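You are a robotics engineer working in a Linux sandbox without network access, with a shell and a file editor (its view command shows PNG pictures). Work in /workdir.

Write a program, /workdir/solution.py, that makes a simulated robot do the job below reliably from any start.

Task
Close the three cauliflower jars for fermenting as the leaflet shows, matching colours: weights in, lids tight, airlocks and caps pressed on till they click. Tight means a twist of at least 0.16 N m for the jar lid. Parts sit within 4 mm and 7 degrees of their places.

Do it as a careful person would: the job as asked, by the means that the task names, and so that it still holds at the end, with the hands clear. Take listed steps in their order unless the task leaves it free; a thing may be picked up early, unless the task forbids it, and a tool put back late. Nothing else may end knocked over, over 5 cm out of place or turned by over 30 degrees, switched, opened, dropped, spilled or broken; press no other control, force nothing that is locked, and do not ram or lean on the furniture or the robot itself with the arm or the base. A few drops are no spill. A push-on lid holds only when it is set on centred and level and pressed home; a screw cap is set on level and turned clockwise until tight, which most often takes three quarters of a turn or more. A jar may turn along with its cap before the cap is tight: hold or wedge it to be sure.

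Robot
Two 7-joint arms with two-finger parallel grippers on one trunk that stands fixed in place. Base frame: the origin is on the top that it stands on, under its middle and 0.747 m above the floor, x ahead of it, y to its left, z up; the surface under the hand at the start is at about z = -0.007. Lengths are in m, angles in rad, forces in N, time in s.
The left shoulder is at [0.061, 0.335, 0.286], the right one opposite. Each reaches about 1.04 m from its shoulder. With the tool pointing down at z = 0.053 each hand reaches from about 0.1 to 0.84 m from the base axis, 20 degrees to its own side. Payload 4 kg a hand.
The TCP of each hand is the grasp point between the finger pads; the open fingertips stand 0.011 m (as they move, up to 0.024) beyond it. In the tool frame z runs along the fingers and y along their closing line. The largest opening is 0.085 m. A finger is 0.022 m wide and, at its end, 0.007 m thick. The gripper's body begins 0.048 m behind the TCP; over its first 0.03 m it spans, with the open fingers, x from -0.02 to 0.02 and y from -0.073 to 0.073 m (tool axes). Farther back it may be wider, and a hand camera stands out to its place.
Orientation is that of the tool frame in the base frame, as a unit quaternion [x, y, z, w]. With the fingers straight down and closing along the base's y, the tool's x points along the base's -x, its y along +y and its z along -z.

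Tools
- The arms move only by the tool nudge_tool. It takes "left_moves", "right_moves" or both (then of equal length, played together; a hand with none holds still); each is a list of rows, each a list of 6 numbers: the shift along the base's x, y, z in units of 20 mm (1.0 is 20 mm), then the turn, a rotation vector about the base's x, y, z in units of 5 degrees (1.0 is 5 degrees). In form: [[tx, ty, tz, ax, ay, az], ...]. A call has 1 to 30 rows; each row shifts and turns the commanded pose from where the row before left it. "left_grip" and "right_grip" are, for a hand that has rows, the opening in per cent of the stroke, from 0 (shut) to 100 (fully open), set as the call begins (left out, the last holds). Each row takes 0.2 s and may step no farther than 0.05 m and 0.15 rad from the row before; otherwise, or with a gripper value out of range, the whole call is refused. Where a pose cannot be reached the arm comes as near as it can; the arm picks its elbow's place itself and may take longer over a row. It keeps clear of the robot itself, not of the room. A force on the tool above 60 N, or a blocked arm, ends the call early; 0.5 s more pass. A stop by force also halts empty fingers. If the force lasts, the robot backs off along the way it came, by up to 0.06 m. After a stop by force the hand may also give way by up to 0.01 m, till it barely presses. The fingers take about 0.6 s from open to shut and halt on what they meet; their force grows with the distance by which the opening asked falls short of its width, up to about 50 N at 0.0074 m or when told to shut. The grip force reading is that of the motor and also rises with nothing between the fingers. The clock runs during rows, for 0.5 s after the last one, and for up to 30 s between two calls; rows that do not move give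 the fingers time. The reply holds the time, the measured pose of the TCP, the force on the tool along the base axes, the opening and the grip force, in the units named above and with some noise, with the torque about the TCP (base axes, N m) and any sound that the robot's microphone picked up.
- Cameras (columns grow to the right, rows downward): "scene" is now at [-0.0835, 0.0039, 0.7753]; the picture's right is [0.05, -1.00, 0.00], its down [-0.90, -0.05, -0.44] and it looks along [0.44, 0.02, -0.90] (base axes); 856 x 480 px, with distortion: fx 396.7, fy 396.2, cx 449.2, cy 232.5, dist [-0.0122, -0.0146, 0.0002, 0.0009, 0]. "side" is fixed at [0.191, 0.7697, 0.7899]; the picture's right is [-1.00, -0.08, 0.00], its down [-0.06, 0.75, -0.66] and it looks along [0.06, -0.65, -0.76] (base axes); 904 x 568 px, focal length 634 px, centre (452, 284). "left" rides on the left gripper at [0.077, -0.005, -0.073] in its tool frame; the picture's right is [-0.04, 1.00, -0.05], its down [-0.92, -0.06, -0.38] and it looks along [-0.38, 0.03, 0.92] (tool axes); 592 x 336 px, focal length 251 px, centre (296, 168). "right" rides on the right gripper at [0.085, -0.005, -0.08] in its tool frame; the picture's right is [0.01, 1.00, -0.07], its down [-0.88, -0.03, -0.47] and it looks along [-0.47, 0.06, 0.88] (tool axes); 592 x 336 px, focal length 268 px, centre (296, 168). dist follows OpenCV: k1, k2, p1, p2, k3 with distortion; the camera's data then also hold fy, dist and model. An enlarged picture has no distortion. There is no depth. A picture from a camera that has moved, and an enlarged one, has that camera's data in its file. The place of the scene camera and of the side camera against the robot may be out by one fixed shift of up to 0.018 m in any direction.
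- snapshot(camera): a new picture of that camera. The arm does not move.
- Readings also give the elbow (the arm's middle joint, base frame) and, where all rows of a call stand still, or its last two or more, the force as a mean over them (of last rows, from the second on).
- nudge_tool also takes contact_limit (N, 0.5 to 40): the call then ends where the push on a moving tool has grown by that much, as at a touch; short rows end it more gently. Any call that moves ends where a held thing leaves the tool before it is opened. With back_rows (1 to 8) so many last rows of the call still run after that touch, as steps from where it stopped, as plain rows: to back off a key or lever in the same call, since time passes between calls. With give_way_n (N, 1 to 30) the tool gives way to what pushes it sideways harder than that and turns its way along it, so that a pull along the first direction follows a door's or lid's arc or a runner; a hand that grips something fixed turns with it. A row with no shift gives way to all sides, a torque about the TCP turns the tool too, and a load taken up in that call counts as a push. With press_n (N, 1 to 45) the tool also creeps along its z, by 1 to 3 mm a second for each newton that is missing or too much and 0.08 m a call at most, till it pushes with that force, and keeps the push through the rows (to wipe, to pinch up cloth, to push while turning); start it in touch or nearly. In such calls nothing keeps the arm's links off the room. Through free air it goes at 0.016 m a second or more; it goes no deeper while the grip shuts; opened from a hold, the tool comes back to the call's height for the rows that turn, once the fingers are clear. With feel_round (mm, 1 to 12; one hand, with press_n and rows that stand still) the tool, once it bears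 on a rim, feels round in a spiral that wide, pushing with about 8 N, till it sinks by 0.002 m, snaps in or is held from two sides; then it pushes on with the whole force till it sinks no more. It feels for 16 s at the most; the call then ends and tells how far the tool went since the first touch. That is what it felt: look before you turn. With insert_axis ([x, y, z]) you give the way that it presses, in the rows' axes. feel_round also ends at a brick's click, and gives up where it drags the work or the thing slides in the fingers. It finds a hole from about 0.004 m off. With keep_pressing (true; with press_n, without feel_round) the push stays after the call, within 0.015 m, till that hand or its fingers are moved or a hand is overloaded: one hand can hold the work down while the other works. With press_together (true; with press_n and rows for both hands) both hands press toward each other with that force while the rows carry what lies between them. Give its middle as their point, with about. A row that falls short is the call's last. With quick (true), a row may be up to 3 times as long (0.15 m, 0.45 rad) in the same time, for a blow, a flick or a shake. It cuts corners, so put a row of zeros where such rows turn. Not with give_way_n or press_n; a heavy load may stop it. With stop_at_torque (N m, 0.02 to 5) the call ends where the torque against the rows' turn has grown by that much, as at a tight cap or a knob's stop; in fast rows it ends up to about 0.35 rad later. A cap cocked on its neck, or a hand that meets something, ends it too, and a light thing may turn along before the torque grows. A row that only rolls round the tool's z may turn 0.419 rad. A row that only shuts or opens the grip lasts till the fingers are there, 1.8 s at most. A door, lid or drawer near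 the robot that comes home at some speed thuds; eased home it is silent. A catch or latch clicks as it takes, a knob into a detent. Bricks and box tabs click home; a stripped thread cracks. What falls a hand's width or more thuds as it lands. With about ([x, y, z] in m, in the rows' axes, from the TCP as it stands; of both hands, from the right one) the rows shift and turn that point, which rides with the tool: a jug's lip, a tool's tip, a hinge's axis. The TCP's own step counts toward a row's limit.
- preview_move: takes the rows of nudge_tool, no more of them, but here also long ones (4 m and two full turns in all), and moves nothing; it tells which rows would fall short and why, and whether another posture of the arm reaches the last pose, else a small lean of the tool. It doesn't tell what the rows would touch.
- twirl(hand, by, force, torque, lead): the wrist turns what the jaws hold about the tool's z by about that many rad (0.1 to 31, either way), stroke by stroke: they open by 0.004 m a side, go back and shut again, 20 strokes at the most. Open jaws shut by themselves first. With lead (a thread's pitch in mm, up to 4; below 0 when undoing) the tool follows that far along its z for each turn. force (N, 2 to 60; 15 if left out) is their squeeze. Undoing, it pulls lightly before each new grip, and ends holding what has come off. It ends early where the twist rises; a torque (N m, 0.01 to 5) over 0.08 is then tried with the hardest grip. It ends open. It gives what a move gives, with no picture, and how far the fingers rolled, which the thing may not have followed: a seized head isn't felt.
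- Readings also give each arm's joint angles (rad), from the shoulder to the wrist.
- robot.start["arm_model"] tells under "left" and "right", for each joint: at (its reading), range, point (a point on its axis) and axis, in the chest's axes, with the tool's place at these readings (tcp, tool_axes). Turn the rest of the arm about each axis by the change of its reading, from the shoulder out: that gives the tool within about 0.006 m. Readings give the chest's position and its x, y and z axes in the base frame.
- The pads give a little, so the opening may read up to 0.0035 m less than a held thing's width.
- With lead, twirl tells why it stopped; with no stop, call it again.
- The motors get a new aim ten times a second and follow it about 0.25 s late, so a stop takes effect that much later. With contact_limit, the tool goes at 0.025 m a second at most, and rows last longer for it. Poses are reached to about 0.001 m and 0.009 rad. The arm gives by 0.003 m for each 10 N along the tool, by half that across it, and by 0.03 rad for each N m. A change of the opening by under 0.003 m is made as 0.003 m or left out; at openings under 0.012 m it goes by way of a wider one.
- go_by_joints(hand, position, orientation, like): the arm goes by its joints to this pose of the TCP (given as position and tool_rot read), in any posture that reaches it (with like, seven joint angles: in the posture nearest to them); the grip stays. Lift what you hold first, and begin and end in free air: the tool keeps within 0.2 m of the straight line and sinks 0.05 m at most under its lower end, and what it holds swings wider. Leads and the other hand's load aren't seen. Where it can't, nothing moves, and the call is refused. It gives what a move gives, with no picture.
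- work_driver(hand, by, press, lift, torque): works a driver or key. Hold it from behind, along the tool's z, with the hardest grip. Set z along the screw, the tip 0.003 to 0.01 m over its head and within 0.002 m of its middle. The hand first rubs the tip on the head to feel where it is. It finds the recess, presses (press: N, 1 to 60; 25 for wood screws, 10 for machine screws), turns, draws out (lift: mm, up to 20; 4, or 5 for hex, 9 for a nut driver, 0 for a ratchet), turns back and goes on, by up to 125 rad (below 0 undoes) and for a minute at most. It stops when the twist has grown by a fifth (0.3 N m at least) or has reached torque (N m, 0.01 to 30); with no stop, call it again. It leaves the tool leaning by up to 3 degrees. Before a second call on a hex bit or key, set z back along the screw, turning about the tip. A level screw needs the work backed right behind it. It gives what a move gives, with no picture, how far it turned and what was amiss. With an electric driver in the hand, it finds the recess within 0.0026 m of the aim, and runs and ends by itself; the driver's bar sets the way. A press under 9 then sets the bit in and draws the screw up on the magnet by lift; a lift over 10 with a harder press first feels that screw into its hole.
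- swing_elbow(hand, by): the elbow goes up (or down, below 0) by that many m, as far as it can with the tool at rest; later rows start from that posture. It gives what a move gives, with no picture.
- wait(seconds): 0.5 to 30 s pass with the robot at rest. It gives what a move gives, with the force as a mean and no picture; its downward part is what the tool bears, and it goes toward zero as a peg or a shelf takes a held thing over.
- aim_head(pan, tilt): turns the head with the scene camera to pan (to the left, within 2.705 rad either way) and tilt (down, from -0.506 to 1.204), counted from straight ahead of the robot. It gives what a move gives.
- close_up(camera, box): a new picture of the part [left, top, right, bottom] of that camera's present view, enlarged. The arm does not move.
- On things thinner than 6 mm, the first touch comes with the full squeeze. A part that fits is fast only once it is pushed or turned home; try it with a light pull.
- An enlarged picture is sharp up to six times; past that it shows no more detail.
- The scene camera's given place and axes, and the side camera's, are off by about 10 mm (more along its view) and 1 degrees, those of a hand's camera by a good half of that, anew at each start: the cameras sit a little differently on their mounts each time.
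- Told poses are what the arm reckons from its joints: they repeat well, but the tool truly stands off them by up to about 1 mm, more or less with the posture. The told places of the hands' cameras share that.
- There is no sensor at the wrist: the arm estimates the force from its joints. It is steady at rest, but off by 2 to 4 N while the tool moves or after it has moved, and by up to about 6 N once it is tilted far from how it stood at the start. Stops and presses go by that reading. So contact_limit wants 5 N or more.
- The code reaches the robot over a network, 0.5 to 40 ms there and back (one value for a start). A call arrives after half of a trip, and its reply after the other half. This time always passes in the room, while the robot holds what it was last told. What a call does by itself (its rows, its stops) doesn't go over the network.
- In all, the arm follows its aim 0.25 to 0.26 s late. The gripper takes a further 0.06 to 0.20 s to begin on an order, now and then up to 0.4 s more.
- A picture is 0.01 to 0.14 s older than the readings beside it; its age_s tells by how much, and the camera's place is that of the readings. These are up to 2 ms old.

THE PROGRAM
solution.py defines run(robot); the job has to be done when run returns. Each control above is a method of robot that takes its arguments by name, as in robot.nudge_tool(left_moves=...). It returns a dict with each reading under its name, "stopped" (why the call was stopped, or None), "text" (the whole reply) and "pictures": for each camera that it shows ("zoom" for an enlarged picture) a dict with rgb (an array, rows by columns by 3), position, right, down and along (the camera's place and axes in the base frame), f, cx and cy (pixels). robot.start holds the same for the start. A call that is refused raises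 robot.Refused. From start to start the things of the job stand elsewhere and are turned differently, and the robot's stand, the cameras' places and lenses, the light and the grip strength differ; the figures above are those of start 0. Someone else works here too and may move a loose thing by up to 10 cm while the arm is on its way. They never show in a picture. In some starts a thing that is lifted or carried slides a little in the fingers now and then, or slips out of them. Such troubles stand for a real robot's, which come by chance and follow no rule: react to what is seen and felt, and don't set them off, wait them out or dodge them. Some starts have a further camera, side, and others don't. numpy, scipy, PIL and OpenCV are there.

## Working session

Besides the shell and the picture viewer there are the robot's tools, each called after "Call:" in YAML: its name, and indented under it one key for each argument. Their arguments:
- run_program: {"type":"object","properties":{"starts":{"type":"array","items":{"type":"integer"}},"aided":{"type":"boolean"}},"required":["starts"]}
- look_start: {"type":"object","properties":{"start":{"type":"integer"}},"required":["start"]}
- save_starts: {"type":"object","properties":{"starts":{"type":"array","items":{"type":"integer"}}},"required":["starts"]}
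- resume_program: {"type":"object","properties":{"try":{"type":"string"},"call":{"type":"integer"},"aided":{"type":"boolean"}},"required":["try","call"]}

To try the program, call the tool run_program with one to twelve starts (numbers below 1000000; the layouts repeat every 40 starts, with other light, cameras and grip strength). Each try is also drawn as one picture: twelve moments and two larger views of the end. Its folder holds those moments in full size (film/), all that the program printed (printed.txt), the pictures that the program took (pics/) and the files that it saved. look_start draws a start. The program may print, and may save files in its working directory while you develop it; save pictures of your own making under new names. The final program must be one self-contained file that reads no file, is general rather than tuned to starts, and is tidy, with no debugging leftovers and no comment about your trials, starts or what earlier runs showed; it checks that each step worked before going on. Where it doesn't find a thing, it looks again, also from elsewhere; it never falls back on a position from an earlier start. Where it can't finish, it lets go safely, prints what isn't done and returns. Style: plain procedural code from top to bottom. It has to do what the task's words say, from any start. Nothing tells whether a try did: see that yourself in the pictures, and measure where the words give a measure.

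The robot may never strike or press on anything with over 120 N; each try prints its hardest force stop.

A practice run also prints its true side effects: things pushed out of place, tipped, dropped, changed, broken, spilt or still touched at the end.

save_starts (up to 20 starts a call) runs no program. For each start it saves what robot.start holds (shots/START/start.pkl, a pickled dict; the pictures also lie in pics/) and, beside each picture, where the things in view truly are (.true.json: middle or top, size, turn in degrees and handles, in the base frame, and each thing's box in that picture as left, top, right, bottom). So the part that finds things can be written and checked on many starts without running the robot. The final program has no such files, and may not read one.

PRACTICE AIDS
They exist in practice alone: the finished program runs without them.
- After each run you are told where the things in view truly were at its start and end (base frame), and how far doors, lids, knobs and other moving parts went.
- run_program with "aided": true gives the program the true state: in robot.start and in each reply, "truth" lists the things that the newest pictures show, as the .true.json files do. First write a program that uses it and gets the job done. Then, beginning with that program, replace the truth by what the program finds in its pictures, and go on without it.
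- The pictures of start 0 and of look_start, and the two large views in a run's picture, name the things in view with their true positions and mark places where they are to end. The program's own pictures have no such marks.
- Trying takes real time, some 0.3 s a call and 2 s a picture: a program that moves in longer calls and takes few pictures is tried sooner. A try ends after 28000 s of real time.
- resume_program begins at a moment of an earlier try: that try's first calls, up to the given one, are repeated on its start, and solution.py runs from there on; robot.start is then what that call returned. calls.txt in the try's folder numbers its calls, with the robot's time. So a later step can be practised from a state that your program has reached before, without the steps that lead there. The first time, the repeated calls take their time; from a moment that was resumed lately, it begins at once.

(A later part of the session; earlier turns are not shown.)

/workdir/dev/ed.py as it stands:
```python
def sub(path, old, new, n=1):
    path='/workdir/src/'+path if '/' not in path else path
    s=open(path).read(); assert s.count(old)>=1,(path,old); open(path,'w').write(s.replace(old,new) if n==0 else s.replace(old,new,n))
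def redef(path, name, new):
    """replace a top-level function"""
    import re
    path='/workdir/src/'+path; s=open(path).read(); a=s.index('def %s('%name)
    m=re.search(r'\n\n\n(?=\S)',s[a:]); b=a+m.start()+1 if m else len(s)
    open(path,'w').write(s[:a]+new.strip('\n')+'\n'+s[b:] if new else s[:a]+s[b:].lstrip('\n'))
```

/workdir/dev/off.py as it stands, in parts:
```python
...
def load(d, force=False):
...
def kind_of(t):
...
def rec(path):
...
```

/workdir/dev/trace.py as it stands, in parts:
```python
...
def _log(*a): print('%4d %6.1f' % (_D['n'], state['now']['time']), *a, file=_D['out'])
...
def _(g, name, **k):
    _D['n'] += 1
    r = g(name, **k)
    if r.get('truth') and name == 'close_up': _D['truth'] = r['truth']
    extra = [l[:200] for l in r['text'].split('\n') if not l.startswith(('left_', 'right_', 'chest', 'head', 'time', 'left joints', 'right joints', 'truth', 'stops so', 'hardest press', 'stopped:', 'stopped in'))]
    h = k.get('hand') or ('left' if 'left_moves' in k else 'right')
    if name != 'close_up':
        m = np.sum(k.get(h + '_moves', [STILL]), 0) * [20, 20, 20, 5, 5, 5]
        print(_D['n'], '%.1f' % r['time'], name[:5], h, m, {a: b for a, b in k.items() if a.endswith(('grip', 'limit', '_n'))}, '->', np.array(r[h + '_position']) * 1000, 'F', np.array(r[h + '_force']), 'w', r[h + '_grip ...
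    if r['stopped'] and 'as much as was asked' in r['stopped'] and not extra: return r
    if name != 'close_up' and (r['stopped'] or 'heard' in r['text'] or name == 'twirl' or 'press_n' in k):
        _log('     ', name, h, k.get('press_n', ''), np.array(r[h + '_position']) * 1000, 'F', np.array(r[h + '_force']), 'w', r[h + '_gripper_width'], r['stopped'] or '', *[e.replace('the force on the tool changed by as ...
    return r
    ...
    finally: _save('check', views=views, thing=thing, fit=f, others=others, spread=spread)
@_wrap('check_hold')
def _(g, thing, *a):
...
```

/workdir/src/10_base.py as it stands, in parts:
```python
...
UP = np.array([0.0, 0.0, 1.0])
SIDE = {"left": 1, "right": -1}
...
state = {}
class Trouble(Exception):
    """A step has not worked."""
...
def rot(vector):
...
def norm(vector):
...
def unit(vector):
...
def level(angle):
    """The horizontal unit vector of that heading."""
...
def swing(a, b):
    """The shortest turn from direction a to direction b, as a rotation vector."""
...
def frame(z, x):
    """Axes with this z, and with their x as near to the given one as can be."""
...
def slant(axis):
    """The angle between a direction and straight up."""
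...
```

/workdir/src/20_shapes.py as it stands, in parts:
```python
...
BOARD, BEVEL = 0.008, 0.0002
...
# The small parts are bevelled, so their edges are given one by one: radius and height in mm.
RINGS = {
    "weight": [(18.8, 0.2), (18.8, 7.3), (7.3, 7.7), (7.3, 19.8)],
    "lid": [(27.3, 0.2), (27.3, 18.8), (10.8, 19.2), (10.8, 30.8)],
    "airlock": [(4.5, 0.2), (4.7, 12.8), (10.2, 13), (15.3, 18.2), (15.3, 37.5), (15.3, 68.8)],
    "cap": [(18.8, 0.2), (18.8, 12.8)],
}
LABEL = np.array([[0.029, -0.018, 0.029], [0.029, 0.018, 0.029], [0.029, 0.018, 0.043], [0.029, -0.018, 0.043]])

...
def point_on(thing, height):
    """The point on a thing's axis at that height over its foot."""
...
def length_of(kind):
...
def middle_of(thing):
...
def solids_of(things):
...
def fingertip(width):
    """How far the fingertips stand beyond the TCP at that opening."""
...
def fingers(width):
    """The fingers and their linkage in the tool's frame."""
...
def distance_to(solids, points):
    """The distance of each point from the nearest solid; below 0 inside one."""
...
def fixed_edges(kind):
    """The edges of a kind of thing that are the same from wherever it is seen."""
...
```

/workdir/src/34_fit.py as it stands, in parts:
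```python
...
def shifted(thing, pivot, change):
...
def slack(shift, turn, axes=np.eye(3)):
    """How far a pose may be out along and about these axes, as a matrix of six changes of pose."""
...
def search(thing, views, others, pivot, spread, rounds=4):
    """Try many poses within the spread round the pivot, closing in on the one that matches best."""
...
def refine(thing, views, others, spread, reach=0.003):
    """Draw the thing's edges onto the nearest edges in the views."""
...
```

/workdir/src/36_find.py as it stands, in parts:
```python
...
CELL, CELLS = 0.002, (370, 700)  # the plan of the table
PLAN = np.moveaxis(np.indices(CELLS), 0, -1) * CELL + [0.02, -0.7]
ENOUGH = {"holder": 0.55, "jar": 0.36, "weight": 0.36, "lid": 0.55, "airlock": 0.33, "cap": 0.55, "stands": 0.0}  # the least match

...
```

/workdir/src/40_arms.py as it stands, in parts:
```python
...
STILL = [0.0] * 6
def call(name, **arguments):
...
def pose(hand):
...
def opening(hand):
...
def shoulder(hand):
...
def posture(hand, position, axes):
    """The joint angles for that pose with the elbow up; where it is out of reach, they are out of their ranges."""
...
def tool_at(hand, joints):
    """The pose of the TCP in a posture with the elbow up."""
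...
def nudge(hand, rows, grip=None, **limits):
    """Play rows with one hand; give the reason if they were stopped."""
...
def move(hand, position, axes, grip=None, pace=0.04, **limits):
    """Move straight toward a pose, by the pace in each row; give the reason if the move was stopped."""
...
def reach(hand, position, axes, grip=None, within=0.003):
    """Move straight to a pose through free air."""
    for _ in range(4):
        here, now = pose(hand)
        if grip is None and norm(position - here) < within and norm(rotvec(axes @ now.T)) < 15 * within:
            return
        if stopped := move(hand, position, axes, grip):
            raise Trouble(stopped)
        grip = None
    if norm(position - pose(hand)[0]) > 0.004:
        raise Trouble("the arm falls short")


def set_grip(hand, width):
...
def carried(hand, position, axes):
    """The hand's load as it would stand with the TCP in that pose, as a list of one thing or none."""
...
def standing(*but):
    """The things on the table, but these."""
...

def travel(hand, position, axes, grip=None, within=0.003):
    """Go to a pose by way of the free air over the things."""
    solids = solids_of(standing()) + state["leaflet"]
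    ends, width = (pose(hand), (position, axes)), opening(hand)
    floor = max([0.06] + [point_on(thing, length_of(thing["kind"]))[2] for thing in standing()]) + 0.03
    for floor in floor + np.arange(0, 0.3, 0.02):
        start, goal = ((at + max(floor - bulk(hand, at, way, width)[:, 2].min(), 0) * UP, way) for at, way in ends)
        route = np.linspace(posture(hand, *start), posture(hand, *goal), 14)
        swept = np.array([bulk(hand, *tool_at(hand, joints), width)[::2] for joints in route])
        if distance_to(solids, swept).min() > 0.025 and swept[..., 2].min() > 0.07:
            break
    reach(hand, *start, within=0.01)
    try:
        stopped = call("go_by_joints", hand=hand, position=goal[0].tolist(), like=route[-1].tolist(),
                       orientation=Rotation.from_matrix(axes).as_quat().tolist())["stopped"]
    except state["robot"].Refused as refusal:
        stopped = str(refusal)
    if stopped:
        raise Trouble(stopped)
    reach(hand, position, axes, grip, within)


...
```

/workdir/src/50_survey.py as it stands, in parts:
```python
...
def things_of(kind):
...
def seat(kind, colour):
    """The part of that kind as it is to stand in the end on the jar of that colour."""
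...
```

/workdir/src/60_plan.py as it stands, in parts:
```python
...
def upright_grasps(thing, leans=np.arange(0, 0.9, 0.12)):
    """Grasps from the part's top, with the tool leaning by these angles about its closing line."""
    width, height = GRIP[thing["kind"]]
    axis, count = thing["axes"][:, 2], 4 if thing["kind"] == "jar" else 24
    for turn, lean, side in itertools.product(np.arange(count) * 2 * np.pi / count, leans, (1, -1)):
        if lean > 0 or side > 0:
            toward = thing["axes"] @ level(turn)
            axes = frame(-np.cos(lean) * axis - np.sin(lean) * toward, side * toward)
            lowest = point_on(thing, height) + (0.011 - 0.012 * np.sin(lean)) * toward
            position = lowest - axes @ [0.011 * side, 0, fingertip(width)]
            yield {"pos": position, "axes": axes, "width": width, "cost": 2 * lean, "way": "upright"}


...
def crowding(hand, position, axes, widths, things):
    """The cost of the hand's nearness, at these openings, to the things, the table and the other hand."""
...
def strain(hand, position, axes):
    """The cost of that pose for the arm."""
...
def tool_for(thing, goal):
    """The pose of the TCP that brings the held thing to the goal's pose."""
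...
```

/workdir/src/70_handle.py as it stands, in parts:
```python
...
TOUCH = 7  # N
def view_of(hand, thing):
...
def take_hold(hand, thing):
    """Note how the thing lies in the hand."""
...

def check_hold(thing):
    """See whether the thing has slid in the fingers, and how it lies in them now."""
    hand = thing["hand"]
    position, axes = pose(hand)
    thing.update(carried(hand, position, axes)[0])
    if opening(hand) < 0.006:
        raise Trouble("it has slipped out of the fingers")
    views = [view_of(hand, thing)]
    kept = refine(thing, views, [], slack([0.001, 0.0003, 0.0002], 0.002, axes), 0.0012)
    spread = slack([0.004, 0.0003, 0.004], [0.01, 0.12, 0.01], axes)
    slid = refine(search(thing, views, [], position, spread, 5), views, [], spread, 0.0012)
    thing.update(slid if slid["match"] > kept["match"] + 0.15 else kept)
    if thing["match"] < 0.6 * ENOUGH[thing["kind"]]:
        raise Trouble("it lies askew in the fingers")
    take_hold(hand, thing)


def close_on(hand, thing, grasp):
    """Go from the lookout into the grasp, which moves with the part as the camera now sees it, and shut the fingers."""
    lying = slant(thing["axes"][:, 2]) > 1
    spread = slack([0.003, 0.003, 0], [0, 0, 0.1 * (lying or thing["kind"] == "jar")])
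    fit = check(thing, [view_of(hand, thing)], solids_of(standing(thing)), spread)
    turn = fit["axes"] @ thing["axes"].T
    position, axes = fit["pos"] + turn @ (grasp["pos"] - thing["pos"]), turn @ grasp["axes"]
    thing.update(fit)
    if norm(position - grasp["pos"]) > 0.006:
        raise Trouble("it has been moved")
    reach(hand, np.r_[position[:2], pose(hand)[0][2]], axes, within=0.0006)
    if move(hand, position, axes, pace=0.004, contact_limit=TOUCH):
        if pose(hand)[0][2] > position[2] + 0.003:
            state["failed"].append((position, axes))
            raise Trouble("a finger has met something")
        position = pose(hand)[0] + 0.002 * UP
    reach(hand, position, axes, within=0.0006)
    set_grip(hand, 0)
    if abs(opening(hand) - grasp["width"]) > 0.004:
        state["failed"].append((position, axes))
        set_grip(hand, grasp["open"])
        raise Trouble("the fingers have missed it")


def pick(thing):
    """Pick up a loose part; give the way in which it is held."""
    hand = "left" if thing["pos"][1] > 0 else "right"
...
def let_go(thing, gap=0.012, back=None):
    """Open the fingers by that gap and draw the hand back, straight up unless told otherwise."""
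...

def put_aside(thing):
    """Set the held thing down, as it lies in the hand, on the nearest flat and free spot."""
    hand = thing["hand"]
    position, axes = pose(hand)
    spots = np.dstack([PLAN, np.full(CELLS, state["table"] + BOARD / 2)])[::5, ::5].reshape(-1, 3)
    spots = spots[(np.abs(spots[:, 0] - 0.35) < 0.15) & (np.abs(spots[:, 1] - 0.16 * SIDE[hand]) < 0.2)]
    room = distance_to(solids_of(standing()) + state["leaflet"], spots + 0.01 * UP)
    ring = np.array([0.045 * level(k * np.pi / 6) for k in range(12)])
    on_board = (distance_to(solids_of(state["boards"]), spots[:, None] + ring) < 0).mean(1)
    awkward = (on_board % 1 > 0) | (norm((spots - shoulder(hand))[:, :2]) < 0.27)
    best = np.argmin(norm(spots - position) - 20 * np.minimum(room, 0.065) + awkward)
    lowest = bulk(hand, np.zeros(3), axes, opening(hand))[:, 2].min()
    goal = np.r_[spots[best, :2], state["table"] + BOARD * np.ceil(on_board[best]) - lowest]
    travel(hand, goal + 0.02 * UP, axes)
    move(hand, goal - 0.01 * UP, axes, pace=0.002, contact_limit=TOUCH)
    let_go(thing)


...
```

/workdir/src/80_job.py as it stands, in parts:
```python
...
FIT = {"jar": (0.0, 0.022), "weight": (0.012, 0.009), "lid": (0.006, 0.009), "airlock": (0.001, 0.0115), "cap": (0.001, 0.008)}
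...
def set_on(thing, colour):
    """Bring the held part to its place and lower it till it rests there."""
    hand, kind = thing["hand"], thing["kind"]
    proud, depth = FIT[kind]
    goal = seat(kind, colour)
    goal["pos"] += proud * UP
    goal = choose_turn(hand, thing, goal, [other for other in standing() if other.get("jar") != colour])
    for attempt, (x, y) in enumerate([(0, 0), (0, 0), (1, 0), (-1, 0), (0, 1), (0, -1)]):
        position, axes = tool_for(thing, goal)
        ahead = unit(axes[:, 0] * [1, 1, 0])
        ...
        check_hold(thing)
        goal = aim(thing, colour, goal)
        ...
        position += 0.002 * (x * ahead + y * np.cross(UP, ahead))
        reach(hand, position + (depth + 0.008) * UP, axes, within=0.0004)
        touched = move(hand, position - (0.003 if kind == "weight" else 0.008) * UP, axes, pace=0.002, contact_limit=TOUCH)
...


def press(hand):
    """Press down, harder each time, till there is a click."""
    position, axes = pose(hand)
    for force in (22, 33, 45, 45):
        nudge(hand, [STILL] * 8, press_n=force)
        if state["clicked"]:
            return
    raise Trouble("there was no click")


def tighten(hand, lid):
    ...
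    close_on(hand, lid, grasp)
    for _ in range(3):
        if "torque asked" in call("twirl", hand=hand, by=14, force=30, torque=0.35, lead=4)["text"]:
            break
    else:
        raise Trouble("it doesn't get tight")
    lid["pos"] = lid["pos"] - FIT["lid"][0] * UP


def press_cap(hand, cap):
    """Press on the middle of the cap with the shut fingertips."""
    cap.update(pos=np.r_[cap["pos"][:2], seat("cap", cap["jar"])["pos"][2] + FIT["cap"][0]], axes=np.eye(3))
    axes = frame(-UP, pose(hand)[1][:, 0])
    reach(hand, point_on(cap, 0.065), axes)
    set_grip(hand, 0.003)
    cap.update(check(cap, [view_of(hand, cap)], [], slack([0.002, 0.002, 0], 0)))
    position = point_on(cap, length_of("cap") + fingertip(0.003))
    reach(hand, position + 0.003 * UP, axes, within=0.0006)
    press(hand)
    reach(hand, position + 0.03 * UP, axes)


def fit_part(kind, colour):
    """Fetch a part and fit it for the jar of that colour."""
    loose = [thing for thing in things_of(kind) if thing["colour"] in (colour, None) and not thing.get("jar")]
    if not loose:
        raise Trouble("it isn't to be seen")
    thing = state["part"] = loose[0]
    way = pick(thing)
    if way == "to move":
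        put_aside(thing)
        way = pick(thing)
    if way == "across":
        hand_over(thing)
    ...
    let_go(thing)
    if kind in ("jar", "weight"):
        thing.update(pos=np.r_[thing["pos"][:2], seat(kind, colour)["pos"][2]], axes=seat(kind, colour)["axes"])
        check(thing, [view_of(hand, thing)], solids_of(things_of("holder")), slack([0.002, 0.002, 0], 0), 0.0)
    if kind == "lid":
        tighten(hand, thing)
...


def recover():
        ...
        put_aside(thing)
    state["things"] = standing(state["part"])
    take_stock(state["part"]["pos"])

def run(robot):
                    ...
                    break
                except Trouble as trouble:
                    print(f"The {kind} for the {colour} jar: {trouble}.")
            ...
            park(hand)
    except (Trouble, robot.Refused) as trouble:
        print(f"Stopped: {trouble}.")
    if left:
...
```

```bash
cd /workdir && python3 - <<'EOF'
exec(open('/workdir/dev/ed.py').read())
s=open('/workdir/src/20_shapes.py').read(); a=s.index('RINGS = {'); b=s.index('LABEL = np')
open('/workdir/src/20_shapes.py','w').write(s[:a]+'''RINGS = {
    "weight": [(18.8, 2), (18.7, 7.4), (7.3, 8.1), (6.7, 20)],
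    "lid": [(27.6, 0.4), (26.7, 18.8), (10.8, 19.2), (10.9, 30.8)],
    "airlock": [(3.6, 0.2), (4.9, 13.2), (9.8, 13.3), (15.5, 18.2), (15.4, 37.5), (15.3, 68.7)],
    "cap": [(18.8, 0.3), (17.8, 12.9)],
}
'''+s[b:])
EOF
cat > dev/t16.py <<'EOF'
exec(open('/workdir/dev/off.py').read())
cv2.setNumThreads(1); np.set_printoptions(precision=2)
rng=np.random.default_rng(1)
def est(thing,views,position,axes):
    kept = refine(thing, views, [], slack([0.0007, 0.0007, 0.0004], 0.003, axes), 0.0012)
    spread = slack([0.004, 0.0007, 0.004], [0.01, 0.15, 0.01], axes)
    slid = refine(search(thing, views, [], position+0.015*axes[:,2], spread, 6), views, [], spread, 0.0012)
    return kept,slid
for kind in sys.argv[2:]:
  R=[]
  for p in sorted(glob.glob('/workdir/runs/%s*/v*_hold.pkl'%sys.argv[1])):
    d=pickle.load(open(p,'rb'))
    if d['thing']['kind']!=kind: continue
    d=rec(p); t=d['thing']; P,A=d['pose']
    x=min([x for x in d['truth'] if kind_of(x)==t['kind']],key=lambda x:norm(x['centre']-middle_of(t)))
    if abs(x['tilt']-np.degrees(slant(t['axes'][:,2])))>1.2 or norm(x['centre']-middle_of(t))>0.003: continue
    T={**t,'pos':np.array(x['centre'])-t['axes'][:,2]*length_of(kind)/2}
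    for mag in (0,1,2):
        ch=np.r_[A@(rng.normal(size=3)*[0.002,0,0.003]),A[:,1]*rng.normal()*0.08]*mag
        k,s=est(shifted(t,P+0.015*A[:,2],ch),d['views'],P,A)
        e=lambda f:[norm(np.cross(f['pos']-T['pos'],T['axes'][:,2]))*1000,np.degrees(norm(swing(f['axes'][:,2],T['axes'][:,2])))]
        R.append([mag,k['match'],s['match']-k['match'],*e(k),*e(s)])
  R=np.array(R)
  for mag in (0,1,2): print(kind,mag,'[match gain kept-e kept-tilt slid-e slid-tilt] med',np.median(R[R[:,0]==mag,1:],0),'90%',np.percentile(R[R[:,0]==mag,2:],90,axis=0),'max',R[R[:,0]==mag,2:].max(0))
EOF
export OMP_NUM_THREADS=1 OPENBLAS_NUM_THREADS=1; python3 dev/t16.py '01[24]' weight cap lid & python3 dev/t16.py '01[24]' airlock jar > tmp/l.txt; wait; cat tmp/l.txt
```

```text
weight 0 [match gain kept-e kept-tilt slid-e slid-tilt] med [0.62 0.02 0.96 0.   1.08 1.25] 90% [0.05 1.63 0.01 1.67 2.87] max [0.47 2.78 0.01 2.26 3.5 ]
weight 1 [match gain kept-e kept-tilt slid-e slid-tilt] med [0.4  0.16 1.43 2.7  1.11 1.45] 90% [0.53 5.51 4.92 1.65 2.65] max [0.62 6.74 5.15 2.3  3.34]
weight 2 [match gain kept-e kept-tilt slid-e slid-tilt] med [0.18 0.46 3.01 6.08 0.98 1.49] 90% [ 0.57  8.16 13.88  1.58  3.24] max [ 0.65 10.23 20.64  2.28  4.  ]
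cap 0 [match gain kept-e kept-tilt slid-e slid-tilt] med [0.88 0.01 1.11 0.01 1.15 0.27] 90% [0.09 2.02 0.02 1.48 0.64] max [0.09 2.48 0.03 1.64 0.79]
cap 1 [match gain kept-e kept-tilt slid-e slid-tilt] med [0.77 0.12 1.89 1.19 1.13 0.37] 90% [0.75 2.78 3.88 1.49 0.56] max [0.93 3.04 6.38 1.7  0.59]
cap 2 [match gain kept-e kept-tilt slid-e slid-tilt] med [0.12 0.58 4.25 6.2  1.41 0.57] 90% [ 0.73  8.15 10.94  4.13  3.41] max [ 0.73  9.63 13.17  5.21  4.54]
lid 0 [match gain kept-e kept-tilt slid-e slid-tilt] med [0.87 0.01 0.67 0.01 0.65 0.46] 90% [0.05 1.22 0.02 1.11 0.63] max [0.11 2.23 0.03 1.38 0.65]
lid 1 [match gain kept-e kept-tilt slid-e slid-tilt] med [0.43 0.48 1.34 2.85 0.61 0.46] 90% [0.71 2.87 6.81 1.11 0.71] max [0.81 5.55 9.11 1.3  0.9 ]
lid 2 [match gain kept-e kept-tilt slid-e slid-tilt] med [0.21 0.64 2.   8.54 0.68 0.46] 90% [ 0.76  7.58 15.51  1.19  0.85] max [ 0.77 10.85 25.02 10.13 34.14]
airlock 0 [match gain kept-e kept-tilt slid-e slid-tilt] med [0.74 0.06 0.64 0.03 1.02 1.09] 90% [0.13 1.36 0.05 1.74 2.24] max [0.3  1.77 0.06 2.44 3.32]
airlock 1 [match gain kept-e kept-tilt slid-e slid-tilt] med [0.52 0.3  2.92 2.66 1.11 1.39] 90% [0.58 5.42 4.91 1.67 2.47] max [0.64 9.21 5.14 2.42 3.12]
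airlock 2 [match gain kept-e kept-tilt slid-e slid-tilt] med [0.18 0.62 5.75 6.15 1.04 1.48] 90% [ 0.75 14.74 13.34  3.05  3.33] max [ 0.78 17.96 20.65 18.67 21.35]
jar 0 [match gain kept-e kept-tilt slid-e slid-tilt] med [0.55 0.03 1.11 0.07 1.27 0.7 ] 90% [0.08 1.68 0.11 2.37 1.49] max [0.11 1.86 0.13 3.13 2.39]
jar 1 [match gain kept-e kept-tilt slid-e slid-tilt] med [0.35 0.27 3.95 2.83 1.18 0.69] 90% [0.34 7.52 6.26 2.59 1.62] max [ 0.45 11.51  9.1   3.21  2.14]
jar 2 [match gain kept-e kept-tilt slid-e slid-tilt] med [0.23 0.33 5.16 5.14 1.21 0.85] 90% [ 0.4  16.15 13.08  7.2   6.8 ] max [ 0.51 23.64 15.51 24.5  25.88]
```

```bash
cd /workdir && python3 - <<'EOF'
exec(open('/workdir/dev/ed.py').read())
sub('40_arms.py','''    try:
        stopped = call("go_by_joints", hand=hand, position=goal[0].tolist(), like=route[-1].tolist(),
                       orientation=Rotation.from_matrix(axes).as_quat().tolist())["stopped"]
    except state["robot"].Refused as refusal:
        stopped = str(refusal)
    if stopped:
        raise Trouble(stopped)
''','''    try:
        go_to(hand, *goal)
    except state["robot"].Refused:
        for stop in (tool_at(hand, route[4]), tool_at(hand, route[9]), goal):
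            go_to(hand, *stop)
''')
sub('40_arms.py','''def travel(''','''def go_to(hand, position, axes):
    """Go to a pose by the joints, which keeps the elbow up."""
    if stopped := call("go_by_joints", hand=hand, position=position.tolist(), like=posture(hand, position, axes).tolist(),
                       orientation=Rotation.from_matrix(axes).as_quat().tolist())["stopped"]:
        raise Trouble(stopped)


def travel(''')
sub('40_arms.py','< 15 * within:','< 0.006 + 10 * within:')
sub('60_plan.py','''            yield {"pos": position, "axes": axes, "width": width, "cost": 2 * lean, "way": "upright"}''',
'''            askew = thing["kind"] in ("weight", "lid", "cap") and (lean > 0.3 or slant(axis) > 0.08)
            yield {"pos": position, "axes": axes, "width": width, "cost": 2 * lean + askew, "way": "to move" if askew else "upright"}''')
redef('70_handle.py','check','''
def check(thing, views, others, spread):
    """The thing's pose as the views show it, close to where it is thought to be."""
    fit = refine(search(thing, views, others, middle_of(thing), spread, 3), views, others, spread, 0.0012)
    if fit["match"] < ENOUGH[thing["kind"]]:
        raise Trouble(f"the {thing['kind']} isn't where it should be")
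    return fit
''')
redef('70_handle.py','check_hold','''
def check_hold(thing):
    """See whether the thing has slid in the fingers, and how it lies in them now."""
    hand = thing["hand"]
    position, axes = pose(hand)
    thing.update(carried(hand, position, axes)[0])
    if opening(hand) < 0.006:
        raise Trouble("it has slipped out of the fingers")
    views, pads = [view_of(hand, thing)], position + 0.015 * axes[:, 2]
    kept = refine(thing, views, [], slack([0.0007, 0.0007, 0.0004], 0.003, axes), 0.0012)
    spread = slack([0.004, 0.0007, 0.004], [0.01, 0.12, 0.01], axes)
    guesses = [shifted(thing, pads, np.r_[0, 0, -drop, turn * axes[:, 1]]) for drop in (0, 0.008) for turn in (0, 0.25, -0.25)]
    slid = [refine(search(guess, views, [], pads, spread, 5), views, [], spread, 0.0012) for guess in guesses]
    fit = max([kept] + slid, key=lambda fit: fit["match"] + 0.1 * (fit is kept))
    if fit["match"] < ENOUGH[thing["kind"]]:
        raise Trouble("it lies askew in the fingers")
    thing.update(fit)
    take_hold(hand, thing)
''')
redef('70_handle.py','close_on','''
def close_on(hand, thing, grasp):
    """Go from the lookout into the grasp, which moves with the part as the camera now sees it, and shut the fingers."""
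    lying = slant(thing["axes"][:, 2]) > 1
    spread = slack([0.003, 0.003, 0], [0, 0, 0.1 * (lying or thing["kind"] == "jar")])
    position, axes = grasp["pos"], grasp["axes"]
    for _ in range(4):
        fit = check(thing, [view_of(hand, thing)], solids_of(standing(thing)), spread)
        turn, moved = fit["axes"] @ thing["axes"].T, norm(middle_of(fit) - middle_of(thing)) > 0.0025
        position, axes = fit["pos"] + turn @ (position - thing["pos"]), turn @ axes
        thing.update(fit)
        reach(hand, np.r_[position[:2], pose(hand)[0][2]], axes, within=0.001)
        if not moved:
            break
    if move(hand, position, axes, pace=0.004, contact_limit=TOUCH):
        if pose(hand)[0][2] > position[2] + 0.003:
            state["failed"].append((position, axes))
            raise Trouble("a finger has met something")
        position = pose(hand)[0] + 0.002 * UP
    reach(hand, position, axes, within=0.0008)
    set_grip(hand, 0)
    if abs(opening(hand) - grasp["width"]) > 0.004:
        state["failed"].append((position, axes))
        set_grip(hand, grasp["open"])
        raise Trouble("the fingers have missed it")
''')
redef('70_handle.py','put_aside','''
def free_spots(hand, near):
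    """Points on the table and the boards where there is room to set a part down, the best first, with their costs."""
    spots = np.dstack([PLAN, np.full(CELLS, state["table"] + BOARD / 2)])[::8, ::8].reshape(-1, 3)
    spots = spots[(np.abs(spots[:, 0] - 0.32) < 0.16) & (np.abs(spots[:, 1] - 0.17 * SIDE[hand]) < 0.21)]
    room = distance_to(solids_of(standing()) + state["leaflet"], spots + 0.01 * UP)
    ring = np.array([0.045 * level(k * np.pi / 6) for k in range(12)])
    on_board = (distance_to(solids_of(state["boards"]), spots[:, None] + ring) < 0).mean(1)
    cramped = np.maximum(0.26 - norm((spots - shoulder(hand))[:, :2]), 0)
    costs = 2 * norm(spots - near) + 100 * np.maximum(0.065 - room, 0) + 3 * (on_board % 1 > 0) + 20 * cramped
    spots[:, 2] = state["table"] + BOARD * np.ceil(on_board)
    return [(spots[k], costs[k]) for k in np.argsort(costs)[:40]]


def put_aside(thing):
    """Set the held thing down on a flat and free spot: upright if it is held from its top, else lying."""
    hand = thing["hand"]
    thing.update(carried(hand, *pose(hand))[0])
    axis = thing["axes"][:, 2]
    axes = rot(swing(axis, UP if thing["hold"][1][2, 2] < -0.6 else unit(axis * [1, 1, 0]))) @ thing["axes"]
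    outline = fixed_edges(thing["kind"])[:, :3] @ axes.T
    offset, tool = tool_for(thing, {"pos": -np.r_[outline[:, :2].mean(0), outline[:, 2].min()], "axes": axes})
    position = min(((spot + offset, cost) for spot, cost in free_spots(hand, thing["pos"])),
                   key=lambda option: option[1] + strain(hand, option[0], tool)
                   + crowding(hand, option[0], tool, (opening(hand) + 0.012,), standing()))[0]
    travel(hand, position + 0.015 * UP, tool)
    move(hand, position - 0.015 * UP, tool, pace=0.002, contact_limit=TOUCH)
    let_go(thing)
    if slant(axes[:, 2]) < 1:
        thing["pos"][2] = position[2] - offset[2]
''')
redef('80_job.py','press','''
def press(hand):
    """Press down, harder each time, till there is a click."""
    for force in (22, 33, 45, 45):
        nudge(hand, [STILL] * 8, press_n=force)
        if state["clicked"]:
            return
    raise Trouble("there was no click")
''')
redef('80_job.py','press_cap','''
def press_cap(hand, cap):
    """Press on the middle of the cap with the shut fingertips."""
    cap.update(pos=np.r_[cap["pos"][:2], seat("cap", cap["jar"])["pos"][2] + FIT["cap"][0]], axes=np.eye(3))
    axes = frame(-UP, pose(hand)[1][:, 0])
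    reach(hand, point_on(cap, 0.07), axes)
    set_grip(hand, 0)
    cap.update(check(cap, [view_of(hand, cap)], [], slack([0.002, 0.002, 0], 0)))
    position = point_on(cap, length_of("cap") + fingertip(0))
    reach(hand, position + 0.012 * UP, axes, within=0.001)
    move(hand, position - 0.006 * UP, axes, pace=0.002, contact_limit=TOUCH)
    if pose(hand)[0][2] > position[2] + 0.003:
        raise Trouble("it sits askew")
    press(hand)
    move(hand, position + 0.03 * UP, axes)
''')
sub('80_job.py','''    way = pick(thing)
    if way == "to move":
        put_aside(thing)
        way = pick(thing)
''','''    for _ in range(3):
        if (way := pick(thing)) != "to move":
            break
        put_aside(thing)
    else:
        raise Trouble("it can't be held as it has to be")
''')
sub('80_job.py','''    if kind in ("jar", "weight"):
        thing.update(pos=np.r_[thing["pos"][:2], seat(kind, colour)["pos"][2]], axes=seat(kind, colour)["axes"])
        check(thing, [view_of(hand, thing)], solids_of(things_of("holder")), slack([0.002, 0.002, 0], 0), 0.0)
''','')
sub('80_job.py','within=0.0004','within=0.0005')
sub('80_job.py','''    state["things"] = standing(state["part"])
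''','''    state["part"]["jar"] = None
''')
sub('80_job.py','''                except Trouble as trouble:''','''                except (Trouble, robot.Refused) as trouble:''')
sub('80_job.py','''    thing = state["part"] = loose[0]''','''    thing = state["part"] = loose[0]''')
sub('80_job.py','''        raise Trouble("it isn't to be seen")''','''        raise SystemError("it isn't to be seen")''')
sub('80_job.py','''    except (Trouble, robot.Refused) as trouble:
        print(f"Stopped''','''    except (SystemError, Trouble, robot.Refused) as trouble:
        print(f"Stopped''')
sub('36_find.py','"weight": 0.36,','"weight": 0.42,')
sub('/workdir/dev/trace.py','''    r = g(name, **k)
''','''    try: r = g(name, **k)
    except Exception as e: _log('REFUSED', name, e); raise
''')
EOF
./build.sh dev
```

```text
1499 solution.py
```

Call:
run_program:
  starts: [4,5,6,7,8,9,11,12]
  aided: true

```text
start 4: the program ran to its end; ended at 898 s after 464 calls; force stops 0; side effects: none; picture: runs/016_start4/film.png
truly, at the start (base frame, m): jar holder middle [0.306, 0.057, 0.015], turned 176.0 degrees; turmeric cauliflower jar middle [0.259, 0.261, 0.06], turned 144.0 degrees; pickle weight middle [0.28, 0.448, 0.015], turned 104.0 degrees; beet cauliflower jar middle [0.31, 0.357, 0.06], turned 8.0 degrees; pickle weight middle [0.236, -0.3, 0.015], turned 60.0 degrees; chilli cauliflower jar middle [0.347, 0.451, 0.06], turned 34.0 degrees; pickle weight middle [0.211, -0.156, 0.015], turned -87.0 degrees; jar lid middle [0.351, -0.366, 0.02], turned -59.0 degrees; airlock middle [0.405, -0.147, 0.02], turned 113.0 degrees; airlock cap middle [0.196, 0.23, 0.011], turned 51.0 degrees; jar lid middle [0.333, -0.169, 0.02], turned 108.0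 degrees; airlock middle [0.439, -0.229, 0.02], turned -141.0 degrees; airlock cap middle [0.22, 0.428, 0.011], turned 10.0 degrees; jar lid middle [0.338, -0.243, 0.02], turned -151.0 degrees; airlock middle [0.428, -0.307, 0.02], turned -146.0 degrees; airlock cap middle [0.262, -0.371, 0.011], turned 136.0 degrees
truly, at the end (base frame, m): jar holder middle [0.306, 0.057, 0.015], turned 176.0 degrees; turmeric cauliflower jar middle [0.393, 0.051, 0.066], turned 176.0 degrees; pickle weight middle [0.392, 0.051, 0.11], turned 33.0 degrees; beet cauliflower jar middle [0.306, 0.057, 0.066], turned -94.0 degrees; pickle weight middle [0.306, 0.057, 0.11], turned 101.0 degrees; chilli cauliflower jar middle [0.218, 0.064, 0.066], turned -6.0 degrees; pickle weight middle [0.217, 0.064, 0.11], turned -70.0 degrees; jar lid middle [0.393, 0.051, 0.122], turned -175.0 degrees; airlock middle [0.393, 0.051, 0.159], turned -143.0 degrees; airlock cap middle [0.393, 0.051, 0.191], turned 3.0 degrees; jar lid middle [0.306, 0.057, 0.122], turned -52.0 degrees; airlock middle [0.306, 0.057, 0.159], turned -127.0 degrees; airlock cap middle [0.306, 0.057, 0.191], turned -39.0 degrees; jar lid middle [0.218, 0.064, 0.122], turned 90.0 degrees; airlock middle [0.218, 0.064, 0.159], turned -127.0 degrees; airlock cap middle [0.218, 0.064, 0.191], turned -161.0 degrees
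The cap for the yellow jar: the cap isn't where it should be.

start 5: the program ran to its end; ended at 1012 s after 525 calls; force stops 0; side effects: none; picture: runs/016_start5/film.png
truly, at the start (base frame, m): jar holder middle [0.286, 0.03, 0.014], turned -162.0 degrees; turmeric cauliflower jar middle [0.271, 0.403, 0.059], turned 47.0 degrees; pickle weight middle [0.195, 0.208, 0.006], turned 12.0 degrees; beet cauliflower jar middle [0.402, 0.403, 0.059], turned 69.0 degrees; pickle weight middle [0.244, -0.361, 0.014], turned 144.0 degrees; chilli cauliflower jar middle [0.382, 0.295, 0.059], turned -134.0 degrees; pickle weight middle [0.251, 0.282, 0.014], turned -128.0 degrees; jar lid middle [0.352, -0.362, 0.02], turned 144.0 degrees; airlock middle [0.438, -0.331, 0.02], turned -93.0 degrees; airlock cap middle [0.291, -0.176, 0.011], turned 113.0 degrees; jar lid middle [0.44, -0.143, 0.017], turned -14.0 degrees; airlock middle [0.51, -0.312, 0.012], turned -29.0 degrees; airlock cap middle [0.31, 0.254, 0.011], turned -130.0 degrees; jar lid middle [0.344, -0.29, 0.02], turned -101.0 degrees; airlock middle [0.399, -0.202, 0.02], turned 164.0 degrees; airlock cap middle [0.347, -0.182, 0.011], turned -125.0 degrees
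truly, at the end (base frame, m): jar holder middle [0.286, 0.03, 0.014], turned -162.0 degrees; turmeric cauliflower jar middle [0.37, 0.057, 0.065], turned -74.0 degrees; pickle weight middle [0.37, 0.058, 0.109], turned 26.0 degrees; beet cauliflower jar middle [0.285, 0.03, 0.065], turned 17.0 degrees; pickle weight middle [0.284, 0.03, 0.109], turned 6.0 degrees; chilli cauliflower jar middle [0.202, 0.004, 0.065], turned -163.0 degrees; pickle weight middle [0.201, 0.004, 0.109], turned -176.0 degrees; jar lid middle [0.37, 0.057, 0.121], turned 3.0 degrees; airlock middle [0.37, 0.057, 0.158], turned -141.0 degrees; airlock cap middle [0.37, 0.057, 0.19], turned 131.0 degrees; jar lid middle [0.285, 0.03, 0.121], turned -177.0 degrees; airlock middle [0.285, 0.03, 0.158], turned 32.0 degrees; airlock cap middle [0.285, 0.03, 0.19], turned -157.0 degrees; jar lid middle [0.202, 0.004, 0.121], turned 170.0 degrees; airlock middle [0.202, 0.004, 0.158], turned -109.0 degrees; airlock cap middle [0.202, 0.004, 0.19], turned -79.0 degrees
The weight for the yellow jar: stopped in row 2 (right hand): the held thing left the tool; the commanded pose is now the measured one.
The weight for the yellow jar: the weight isn't where it should be.
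The weight for the purple jar: the weight isn't where it should be.

start 6: the program ran to its end; ended at 844 s after 424 calls; force stops 0; side effects: none; picture: runs/016_start6/film.png
truly, at the start (base frame, m): jar holder middle [0.285, -0.045, 0.018], turned -23.0 degrees; turmeric cauliflower jar middle [0.344, 0.232, 0.063], turned -41.0 degrees; pickle weight middle [0.254, 0.238, 0.018], turned -151.0 degrees; beet cauliflower jar middle [0.307, 0.164, 0.063], turned -115.0 degrees; pickle weight middle [0.193, 0.217, 0.018], turned 60.0 degrees; chilli cauliflower jar middle [0.358, 0.322, 0.063], turned -119.0 degrees; pickle weight middle [0.283, -0.401, 0.018], turned 99.0 degrees; jar lid middle [0.374, -0.26, 0.024], turned -131.0 degrees; airlock middle [0.292, -0.318, 0.024], turned -87.0 degrees; airlock cap middle [0.249, -0.27, 0.014], turned -94.0 degrees; jar lid middle [0.374, -0.462, 0.024], turned -57.0 degrees; airlock middle [0.479, -0.319, 0.023], turned -176.0 degrees; airlock cap middle [0.267, 0.354, 0.014], turned 149.0 degrees; jar lid middle [0.37, -0.344, 0.024], turned -76.0 degrees; airlock middle [0.464, -0.396, 0.024], turned -127.0 degrees; airlock cap middle [0.223, -0.205, 0.006], turned 91.0 degrees
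truly, at the end (base frame, m): jar holder middle [0.285, -0.045, 0.018], turned -23.0 degrees; turmeric cauliflower jar middle [0.204, -0.01, 0.069], turned -115.0 degrees; pickle weight middle [0.205, -0.01, 0.113], turned 164.0 degrees; beet cauliflower jar middle [0.285, -0.046, 0.069], turned -115.0 degrees; pickle weight middle [0.365, -0.081, 0.113], turned 60.0 degrees; chilli cauliflower jar middle [0.365, -0.08, 0.069], turned 156.0 degrees; pickle weight middle [0.284, -0.046, 0.113], turned 166.0 degrees; jar lid middle [0.204, -0.01, 0.125], turned 92.0 degrees; airlock middle [0.204, -0.01, 0.162], turned -147.0 degrees; airlock cap middle [0.204, -0.01, 0.194], turned -50.0 degrees; jar lid middle [0.285, -0.046, 0.125], turned -149.0 degrees; airlock middle [0.285, -0.046, 0.162], turned -149.0 degrees; airlock cap middle [0.285, -0.046, 0.194], turned 81.0 degrees; jar lid middle [0.365, -0.08, 0.125], turned 170.0 degrees; airlock middle [0.365, -0.08, 0.162], turned -123.0 degrees; airlock cap middle [0.365, -0.08, 0.194], turned 91.0 degrees

start 7: the program ran to its end; ended at 775 s after 406 calls; force stops 0; side effects: none; picture: runs/016_start7/film.png
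truly, at the start (base frame, m): jar holder middle [0.332, 0.04, 0.015], turned -8.0 degrees; turmeric cauliflower jar middle [0.44, 0.461, 0.06], turned 162.0 degrees; pickle weight middle [0.353, 0.497, 0.015], turned 74.0 degrees; beet cauliflower jar middle [0.415, 0.269, 0.06], turned -131.0 degrees; pickle weight middle [0.273, 0.361, 0.015], turned -21.0 degrees; chilli cauliflower jar middle [0.412, 0.375, 0.06], turned -161.0 degrees; pickle weight middle [0.32, 0.289, 0.015], turned 1.0 degrees; jar lid middle [0.329, -0.303, 0.02], turned 46.0 degrees; airlock middle [0.468, -0.058, 0.012], turned 88.0 degrees; airlock cap middle [0.288, -0.102, 0.011], turned -36.0 degrees; jar lid middle [0.331, -0.211, 0.02], turned 117.0 degrees; airlock middle [0.421, -0.262, 0.026], turned -130.0 degrees; airlock cap middle [0.262, -0.166, 0.011], turned -86.0 degrees; jar lid middle [0.371, -0.154, 0.02], turned 134.0 degrees; airlock middle [0.425, -0.32, 0.046], turned -98.0 degrees; airlock cap middle [0.248, -0.253, 0.011], turned 162.0 degrees
truly, at the end (base frame, m): jar holder middle [0.332, 0.039, 0.015], turned -8.0 degrees; turmeric cauliflower jar middle [0.245, 0.052, 0.066], turned 80.0 degrees; pickle weight middle [0.419, 0.027, 0.11], turned -2.0 degrees; beet cauliflower jar middle [0.332, 0.039, 0.066], turned 171.0 degrees; pickle weight middle [0.332, 0.041, 0.11], turned -74.0 degrees; chilli cauliflower jar middle [0.419, 0.026, 0.066], turned 171.0 degrees; pickle weight middle [0.246, 0.053, 0.11], turned -54.0 degrees; jar lid middle [0.245, 0.052, 0.122], turned -75.0 degrees; airlock middle [0.245, 0.052, 0.159], turned 71.0 degrees; airlock cap middle [0.245, 0.052, 0.191], turned -21.0 degrees; jar lid middle [0.332, 0.039, 0.122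], turned -27.0 degrees; airlock middle [0.332, 0.039, 0.159], turned -132.0 degrees; airlock cap middle [0.332, 0.039, 0.191], turned -72.0 degrees; jar lid middle [0.419, 0.026, 0.122], turned -10.0 degrees; airlock middle [0.419, 0.026, 0.159], turned -61.0 degrees; airlock cap middle [0.419, 0.026, 0.191], turned -161.0 degrees

start 8: the program ran to its end; ended at 895 s after 495 calls; force stops 0; side effects: none; picture: runs/016_start8/film.png
truly, at the start (base frame, m): jar holder middle [0.279, -0.021, 0.01], turned 144.0 degrees; turmeric cauliflower jar middle [0.338, 0.295, 0.055], turned -68.0 degrees; pickle weight middle [0.309, -0.213, 0.01], turned 37.0 degrees; beet cauliflower jar middle [0.328, 0.39, 0.055], turned 65.0 degrees; pickle weight middle [0.194, 0.3, 0.01], turned 145.0 degrees; chilli cauliflower jar middle [0.381, 0.208, 0.055], turned 108.0 degrees; pickle weight middle [0.228, 0.354, 0.01], turned 152.0 degrees; jar lid middle [0.389, -0.372, 0.016], turned 165.0 degrees; airlock middle [0.446, -0.236, 0.016], turned -126.0 degrees; airlock cap middle [0.305, -0.289, 0.007], turned 145.0 degrees; jar lid middle [0.387, -0.289, 0.016], turned 156.0 degrees; airlock middle [0.564, -0.322, 0.008], turned 170.0 degrees; airlock cap middle [0.287, -0.35, 0.007], turned -171.0 degrees; jar lid middle [0.369, -0.191, 0.016], turned -117.0 degrees; airlock middle [0.478, -0.367, 0.016], turned -115.0 degrees; airlock cap middle [0.287, 0.207, 0.007], turned -156.0 degrees
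truly, at the end (base frame, m): jar holder middle [0.279, -0.021, 0.01], turned 144.0 degrees; turmeric cauliflower jar middle [0.351, -0.073, 0.061], turned -126.0 degrees; pickle weight middle [0.279, -0.02, 0.105], turned 69.0 degrees; beet cauliflower jar middle [0.279, -0.02, 0.061], turned 53.0 degrees; chilli cauliflower jar middle [0.208, 0.032, 0.061], turned 53.0 degrees; pickle weight middle [0.207, 0.032, 0.105], turned 92.0 degrees; jar lid middle [0.351, -0.073, 0.117], turned 39.0 degrees; airlock middle [0.351, -0.073, 0.154], turned -131.0 degrees; airlock cap middle [0.351, -0.073, 0.186], turned 175.0 degrees; jar lid middle [0.279, -0.02, 0.117], turned 96.0 degrees; airlock middle [0.279, -0.02, 0.154], turned 132.0 degrees; airlock cap middle [0.279, -0.02, 0.186], turned -116.0 degrees; jar lid middle [0.208, 0.032, 0.117], turned -177.0 degrees; airlock middle [0.208, 0.032, 0.154], turned -149.0 degrees; airlock cap middle [0.208, 0.032, 0.186], turned -169.0 degrees; parts board middle [0.371, -0.296, 0.006], turned -92.0 degrees

start 9: the program ran to its end; ended at 862 s after 484 calls; force stops 0; side effects: none; picture: runs/016_start9/film.png
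truly, at the start (base frame, m): jar holder middle [0.341, 0.006, 0.012], turned -30.0 degrees; turmeric cauliflower jar middle [0.414, 0.245, 0.057], turned 149.0 degrees; pickle weight middle [0.211, -0.403, 0.012], turned -92.0 degrees; beet cauliflower jar middle [0.395, 0.154, 0.057], turned -109.0 degrees; pickle weight middle [0.33, 0.237, 0.012], turned -56.0 degrees; chilli cauliflower jar middle [0.462, 0.312, 0.057], turned 161.0 degrees; pickle weight middle [0.32, 0.135, 0.012], turned 102.0 degrees; jar lid middle [0.422, -0.326, 0.017], turned 146.0 degrees; airlock middle [0.449, -0.202, 0.009], turned -18.0 degrees; airlock cap middle [0.369, 0.297, 0.008], turned -19.0 degrees; jar lid middle [0.294, -0.359, 0.017], turned -26.0 degrees; airlock middle [0.25, -0.169, 0.009], turned 108.0 degrees; airlock cap middle [0.238, -0.284, 0.008], turned 97.0 degrees; jar lid middle [0.327, -0.281, 0.017], turned -43.0 degrees; airlock middle [0.388, -0.423, 0.017], turned 90.0 degrees; airlock cap middle [0.211, -0.249, 0.008], turned -108.0 degrees
truly, at the end (base frame, m): jar holder middle [0.34, 0.006, 0.012], turned -31.0 degrees; turmeric cauliflower jar middle [0.264, 0.052, 0.063], turned 59.0 degrees; pickle weight middle [0.415, -0.04, 0.107], turned -78.0 degrees; beet cauliflower jar middle [0.34, 0.006, 0.063], turned -122.0 degrees; pickle weight middle [0.264, 0.051, 0.107], turned -90.0 degrees; chilli cauliflower jar middle [0.416, -0.04, 0.063], turned 147.0 degrees; pickle weight middle [0.339, 0.007, 0.107], turned 95.0 degrees; jar lid middle [0.264, 0.052, 0.118], turned -20.0 degrees; airlock middle [0.264, 0.052, 0.156], turned -143.0 degrees; airlock cap middle [0.264, 0.052, 0.188], turned -72.0 degrees; jar lid middle [0.34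, 0.006, 0.118], turned -125.0 degrees; airlock middle [0.34, 0.006, 0.156], turned -144.0 degrees; airlock cap middle [0.34, 0.006, 0.188], turned 134.0 degrees; jar lid middle [0.416, -0.04, 0.118], turned 171.0 degrees; airlock middle [0.416, -0.04, 0.156], turned -132.0 degrees; airlock cap middle [0.416, -0.04, 0.188], turned -115.0 degrees

start 11: the program ran to its end; ended at 350 s after 161 calls; force stops 0; side effects: none; picture: runs/016_start11/film.png
truly, at the start (base frame, m): jar holder middle [0.321, 0.004, 0.013], turned -161.0 degrees; turmeric cauliflower jar middle [0.351, 0.172, 0.058], turned -117.0 degrees; pickle weight middle [0.345, 0.412, 0.009], turned 101.0 degrees; beet cauliflower jar middle [0.435, 0.276, 0.058], turned -105.0 degrees; pickle weight middle [0.278, 0.228, 0.013], turned 132.0 degrees; chilli cauliflower jar middle [0.43, 0.359, 0.058], turned 168.0 degrees; pickle weight middle [0.276, -0.249, 0.013], turned 101.0 degrees; jar lid middle [0.332, -0.192, 0.019], turned -34.0 degrees; airlock middle [0.425, -0.119, 0.01], turned -178.0 degrees; airlock cap middle [0.269, -0.343, 0.01], turned -44.0 degrees; jar lid middle [0.377, -0.355, 0.019], turned -36.0 degrees; airlock middle [0.393, -0.304, 0.019], turned -136.0 degrees; airlock cap middle [0.316, 0.297, 0.01], turned 12.0 degrees; jar lid middle [0.341, -0.291, 0.019], turned 159.0 degrees; airlock middle [0.453, -0.36, 0.045], turned -80.0 degrees; airlock cap middle [0.238, -0.145, 0.002], turned 89.0 degrees
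truly, at the end (base frame, m): jar holder middle [0.321, 0.004, 0.013], turned -161.0 degrees; turmeric cauliflower jar middle [0.405, 0.033, 0.064], turned -161.0 degrees; pickle weight middle [0.345, 0.412, 0.009], turned 101.0 degrees; beet cauliflower jar middle [0.322, 0.004, 0.064], turned -161.0 degrees; pickle weight middle [0.278, 0.228, 0.013], turned 132.0 degrees; chilli cauliflower jar middle [0.508, 0.454, 0.024], turned 150.0 degrees; pickle weight middle [0.276, -0.249, 0.013], turned 101.0 degrees; jar lid middle [0.332, -0.192, 0.019], turned -34.0 degrees; airlock middle [0.425, -0.119, 0.01], turned -178.0 degrees; airlock cap middle [0.269, -0.343, 0.01], turned -44.0 degrees; jar lid middle [0.377, -0.355, 0.019], turned -36.0 degrees; airlock middle [0.393, -0.304, 0.019], turned -136.0 degrees; airlock cap middle [0.316, 0.297, 0.01], turned 12.0 degrees; jar lid middle [0.341, -0.291, 0.019], turned 159.0 degrees; airlock middle [0.453, -0.36, 0.045], turned -80.0 degrees; airlock cap middle [0.238, -0.145, 0.002], turned 89.0 degrees
The jar for the red jar: stopped (left hand): the held thing left the tool; the commanded pose is now the measured one.
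Stopped: it isn't to be seen.
Not done: red jar, yellow weight, purple weight, red weight, yellow lid, purple lid, red lid, yellow airlock, purple airlock, red airlock, yellow cap, purple cap, red cap

start 12: the program ran to its end; ended at 870 s after 469 calls; force stops 0; side effects: none; picture: runs/016_start12/film.png
truly, at the start (base frame, m): jar holder middle [0.291, 0.077, 0.017], turned -4.0 degrees; turmeric cauliflower jar middle [0.325, 0.327, 0.062], turned 117.0 degrees; pickle weight middle [0.184, 0.367, 0.017], turned 178.0 degrees; beet cauliflower jar middle [0.357, 0.217, 0.062], turned 135.0 degrees; pickle weight middle [0.39, -0.209, 0.017], turned -89.0 degrees; chilli cauliflower jar middle [0.223, 0.432, 0.062], turned -72.0 degrees; pickle weight middle [0.191, 0.311, 0.017], turned 40.0 degrees; jar lid middle [0.327, -0.189, 0.022], turned 160.0 degrees; airlock middle [0.252, -0.194, 0.022], turned 23.0 degrees; airlock cap middle [0.262, 0.292, 0.013], turned 161.0 degrees; jar lid middle [0.32, -0.263, 0.022], turned 20.0 degrees; airlock middle [0.444, -0.288, 0.022], turned -37.0 degrees; airlock cap middle [0.279, -0.372, 0.013], turned 93.0 degrees; jar lid middle [0.35, -0.346, 0.022], turned -156.0 degrees; airlock middle [0.25, -0.309, 0.022], turned -26.0 degrees; airlock cap middle [0.211, -0.103, 0.005], turned 119.0 degrees
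truly, at the end (base frame, m): jar holder middle [0.291, 0.077, 0.017], turned -4.0 degrees; turmeric cauliflower jar middle [0.203, 0.083, 0.068], turned 85.0 degrees; pickle weight middle [0.379, 0.07, 0.112], turned 128.0 degrees; beet cauliflower jar middle [0.291, 0.077, 0.068], turned 84.0 degrees; pickle weight middle [0.202, 0.082, 0.112], turned -21.0 degrees; chilli cauliflower jar middle [0.378, 0.07, 0.068], turned -94.0 degrees; pickle weight middle [0.291, 0.077, 0.112], turned -9.0 degrees; jar lid middle [0.203, 0.083, 0.124], turned 21.0 degrees; airlock middle [0.203, 0.083, 0.161], turned -149.0 degrees; airlock cap middle [0.203, 0.083, 0.193], turned 134.0 degrees; jar lid middle [0.291, 0.077, 0.124], turned -98.0 degrees; airlock middle [0.291, 0.077, 0.161], turned -128.0 degrees; airlock cap middle [0.291, 0.077, 0.193], turned 134.0 degrees; jar lid middle [0.378, 0.07, 0.124], turned 87.0 degrees; airlock middle [0.378, 0.07, 0.161], turned -134.0 degrees; airlock cap middle [0.378, 0.07, 0.193], turned 116.0 degrees
```

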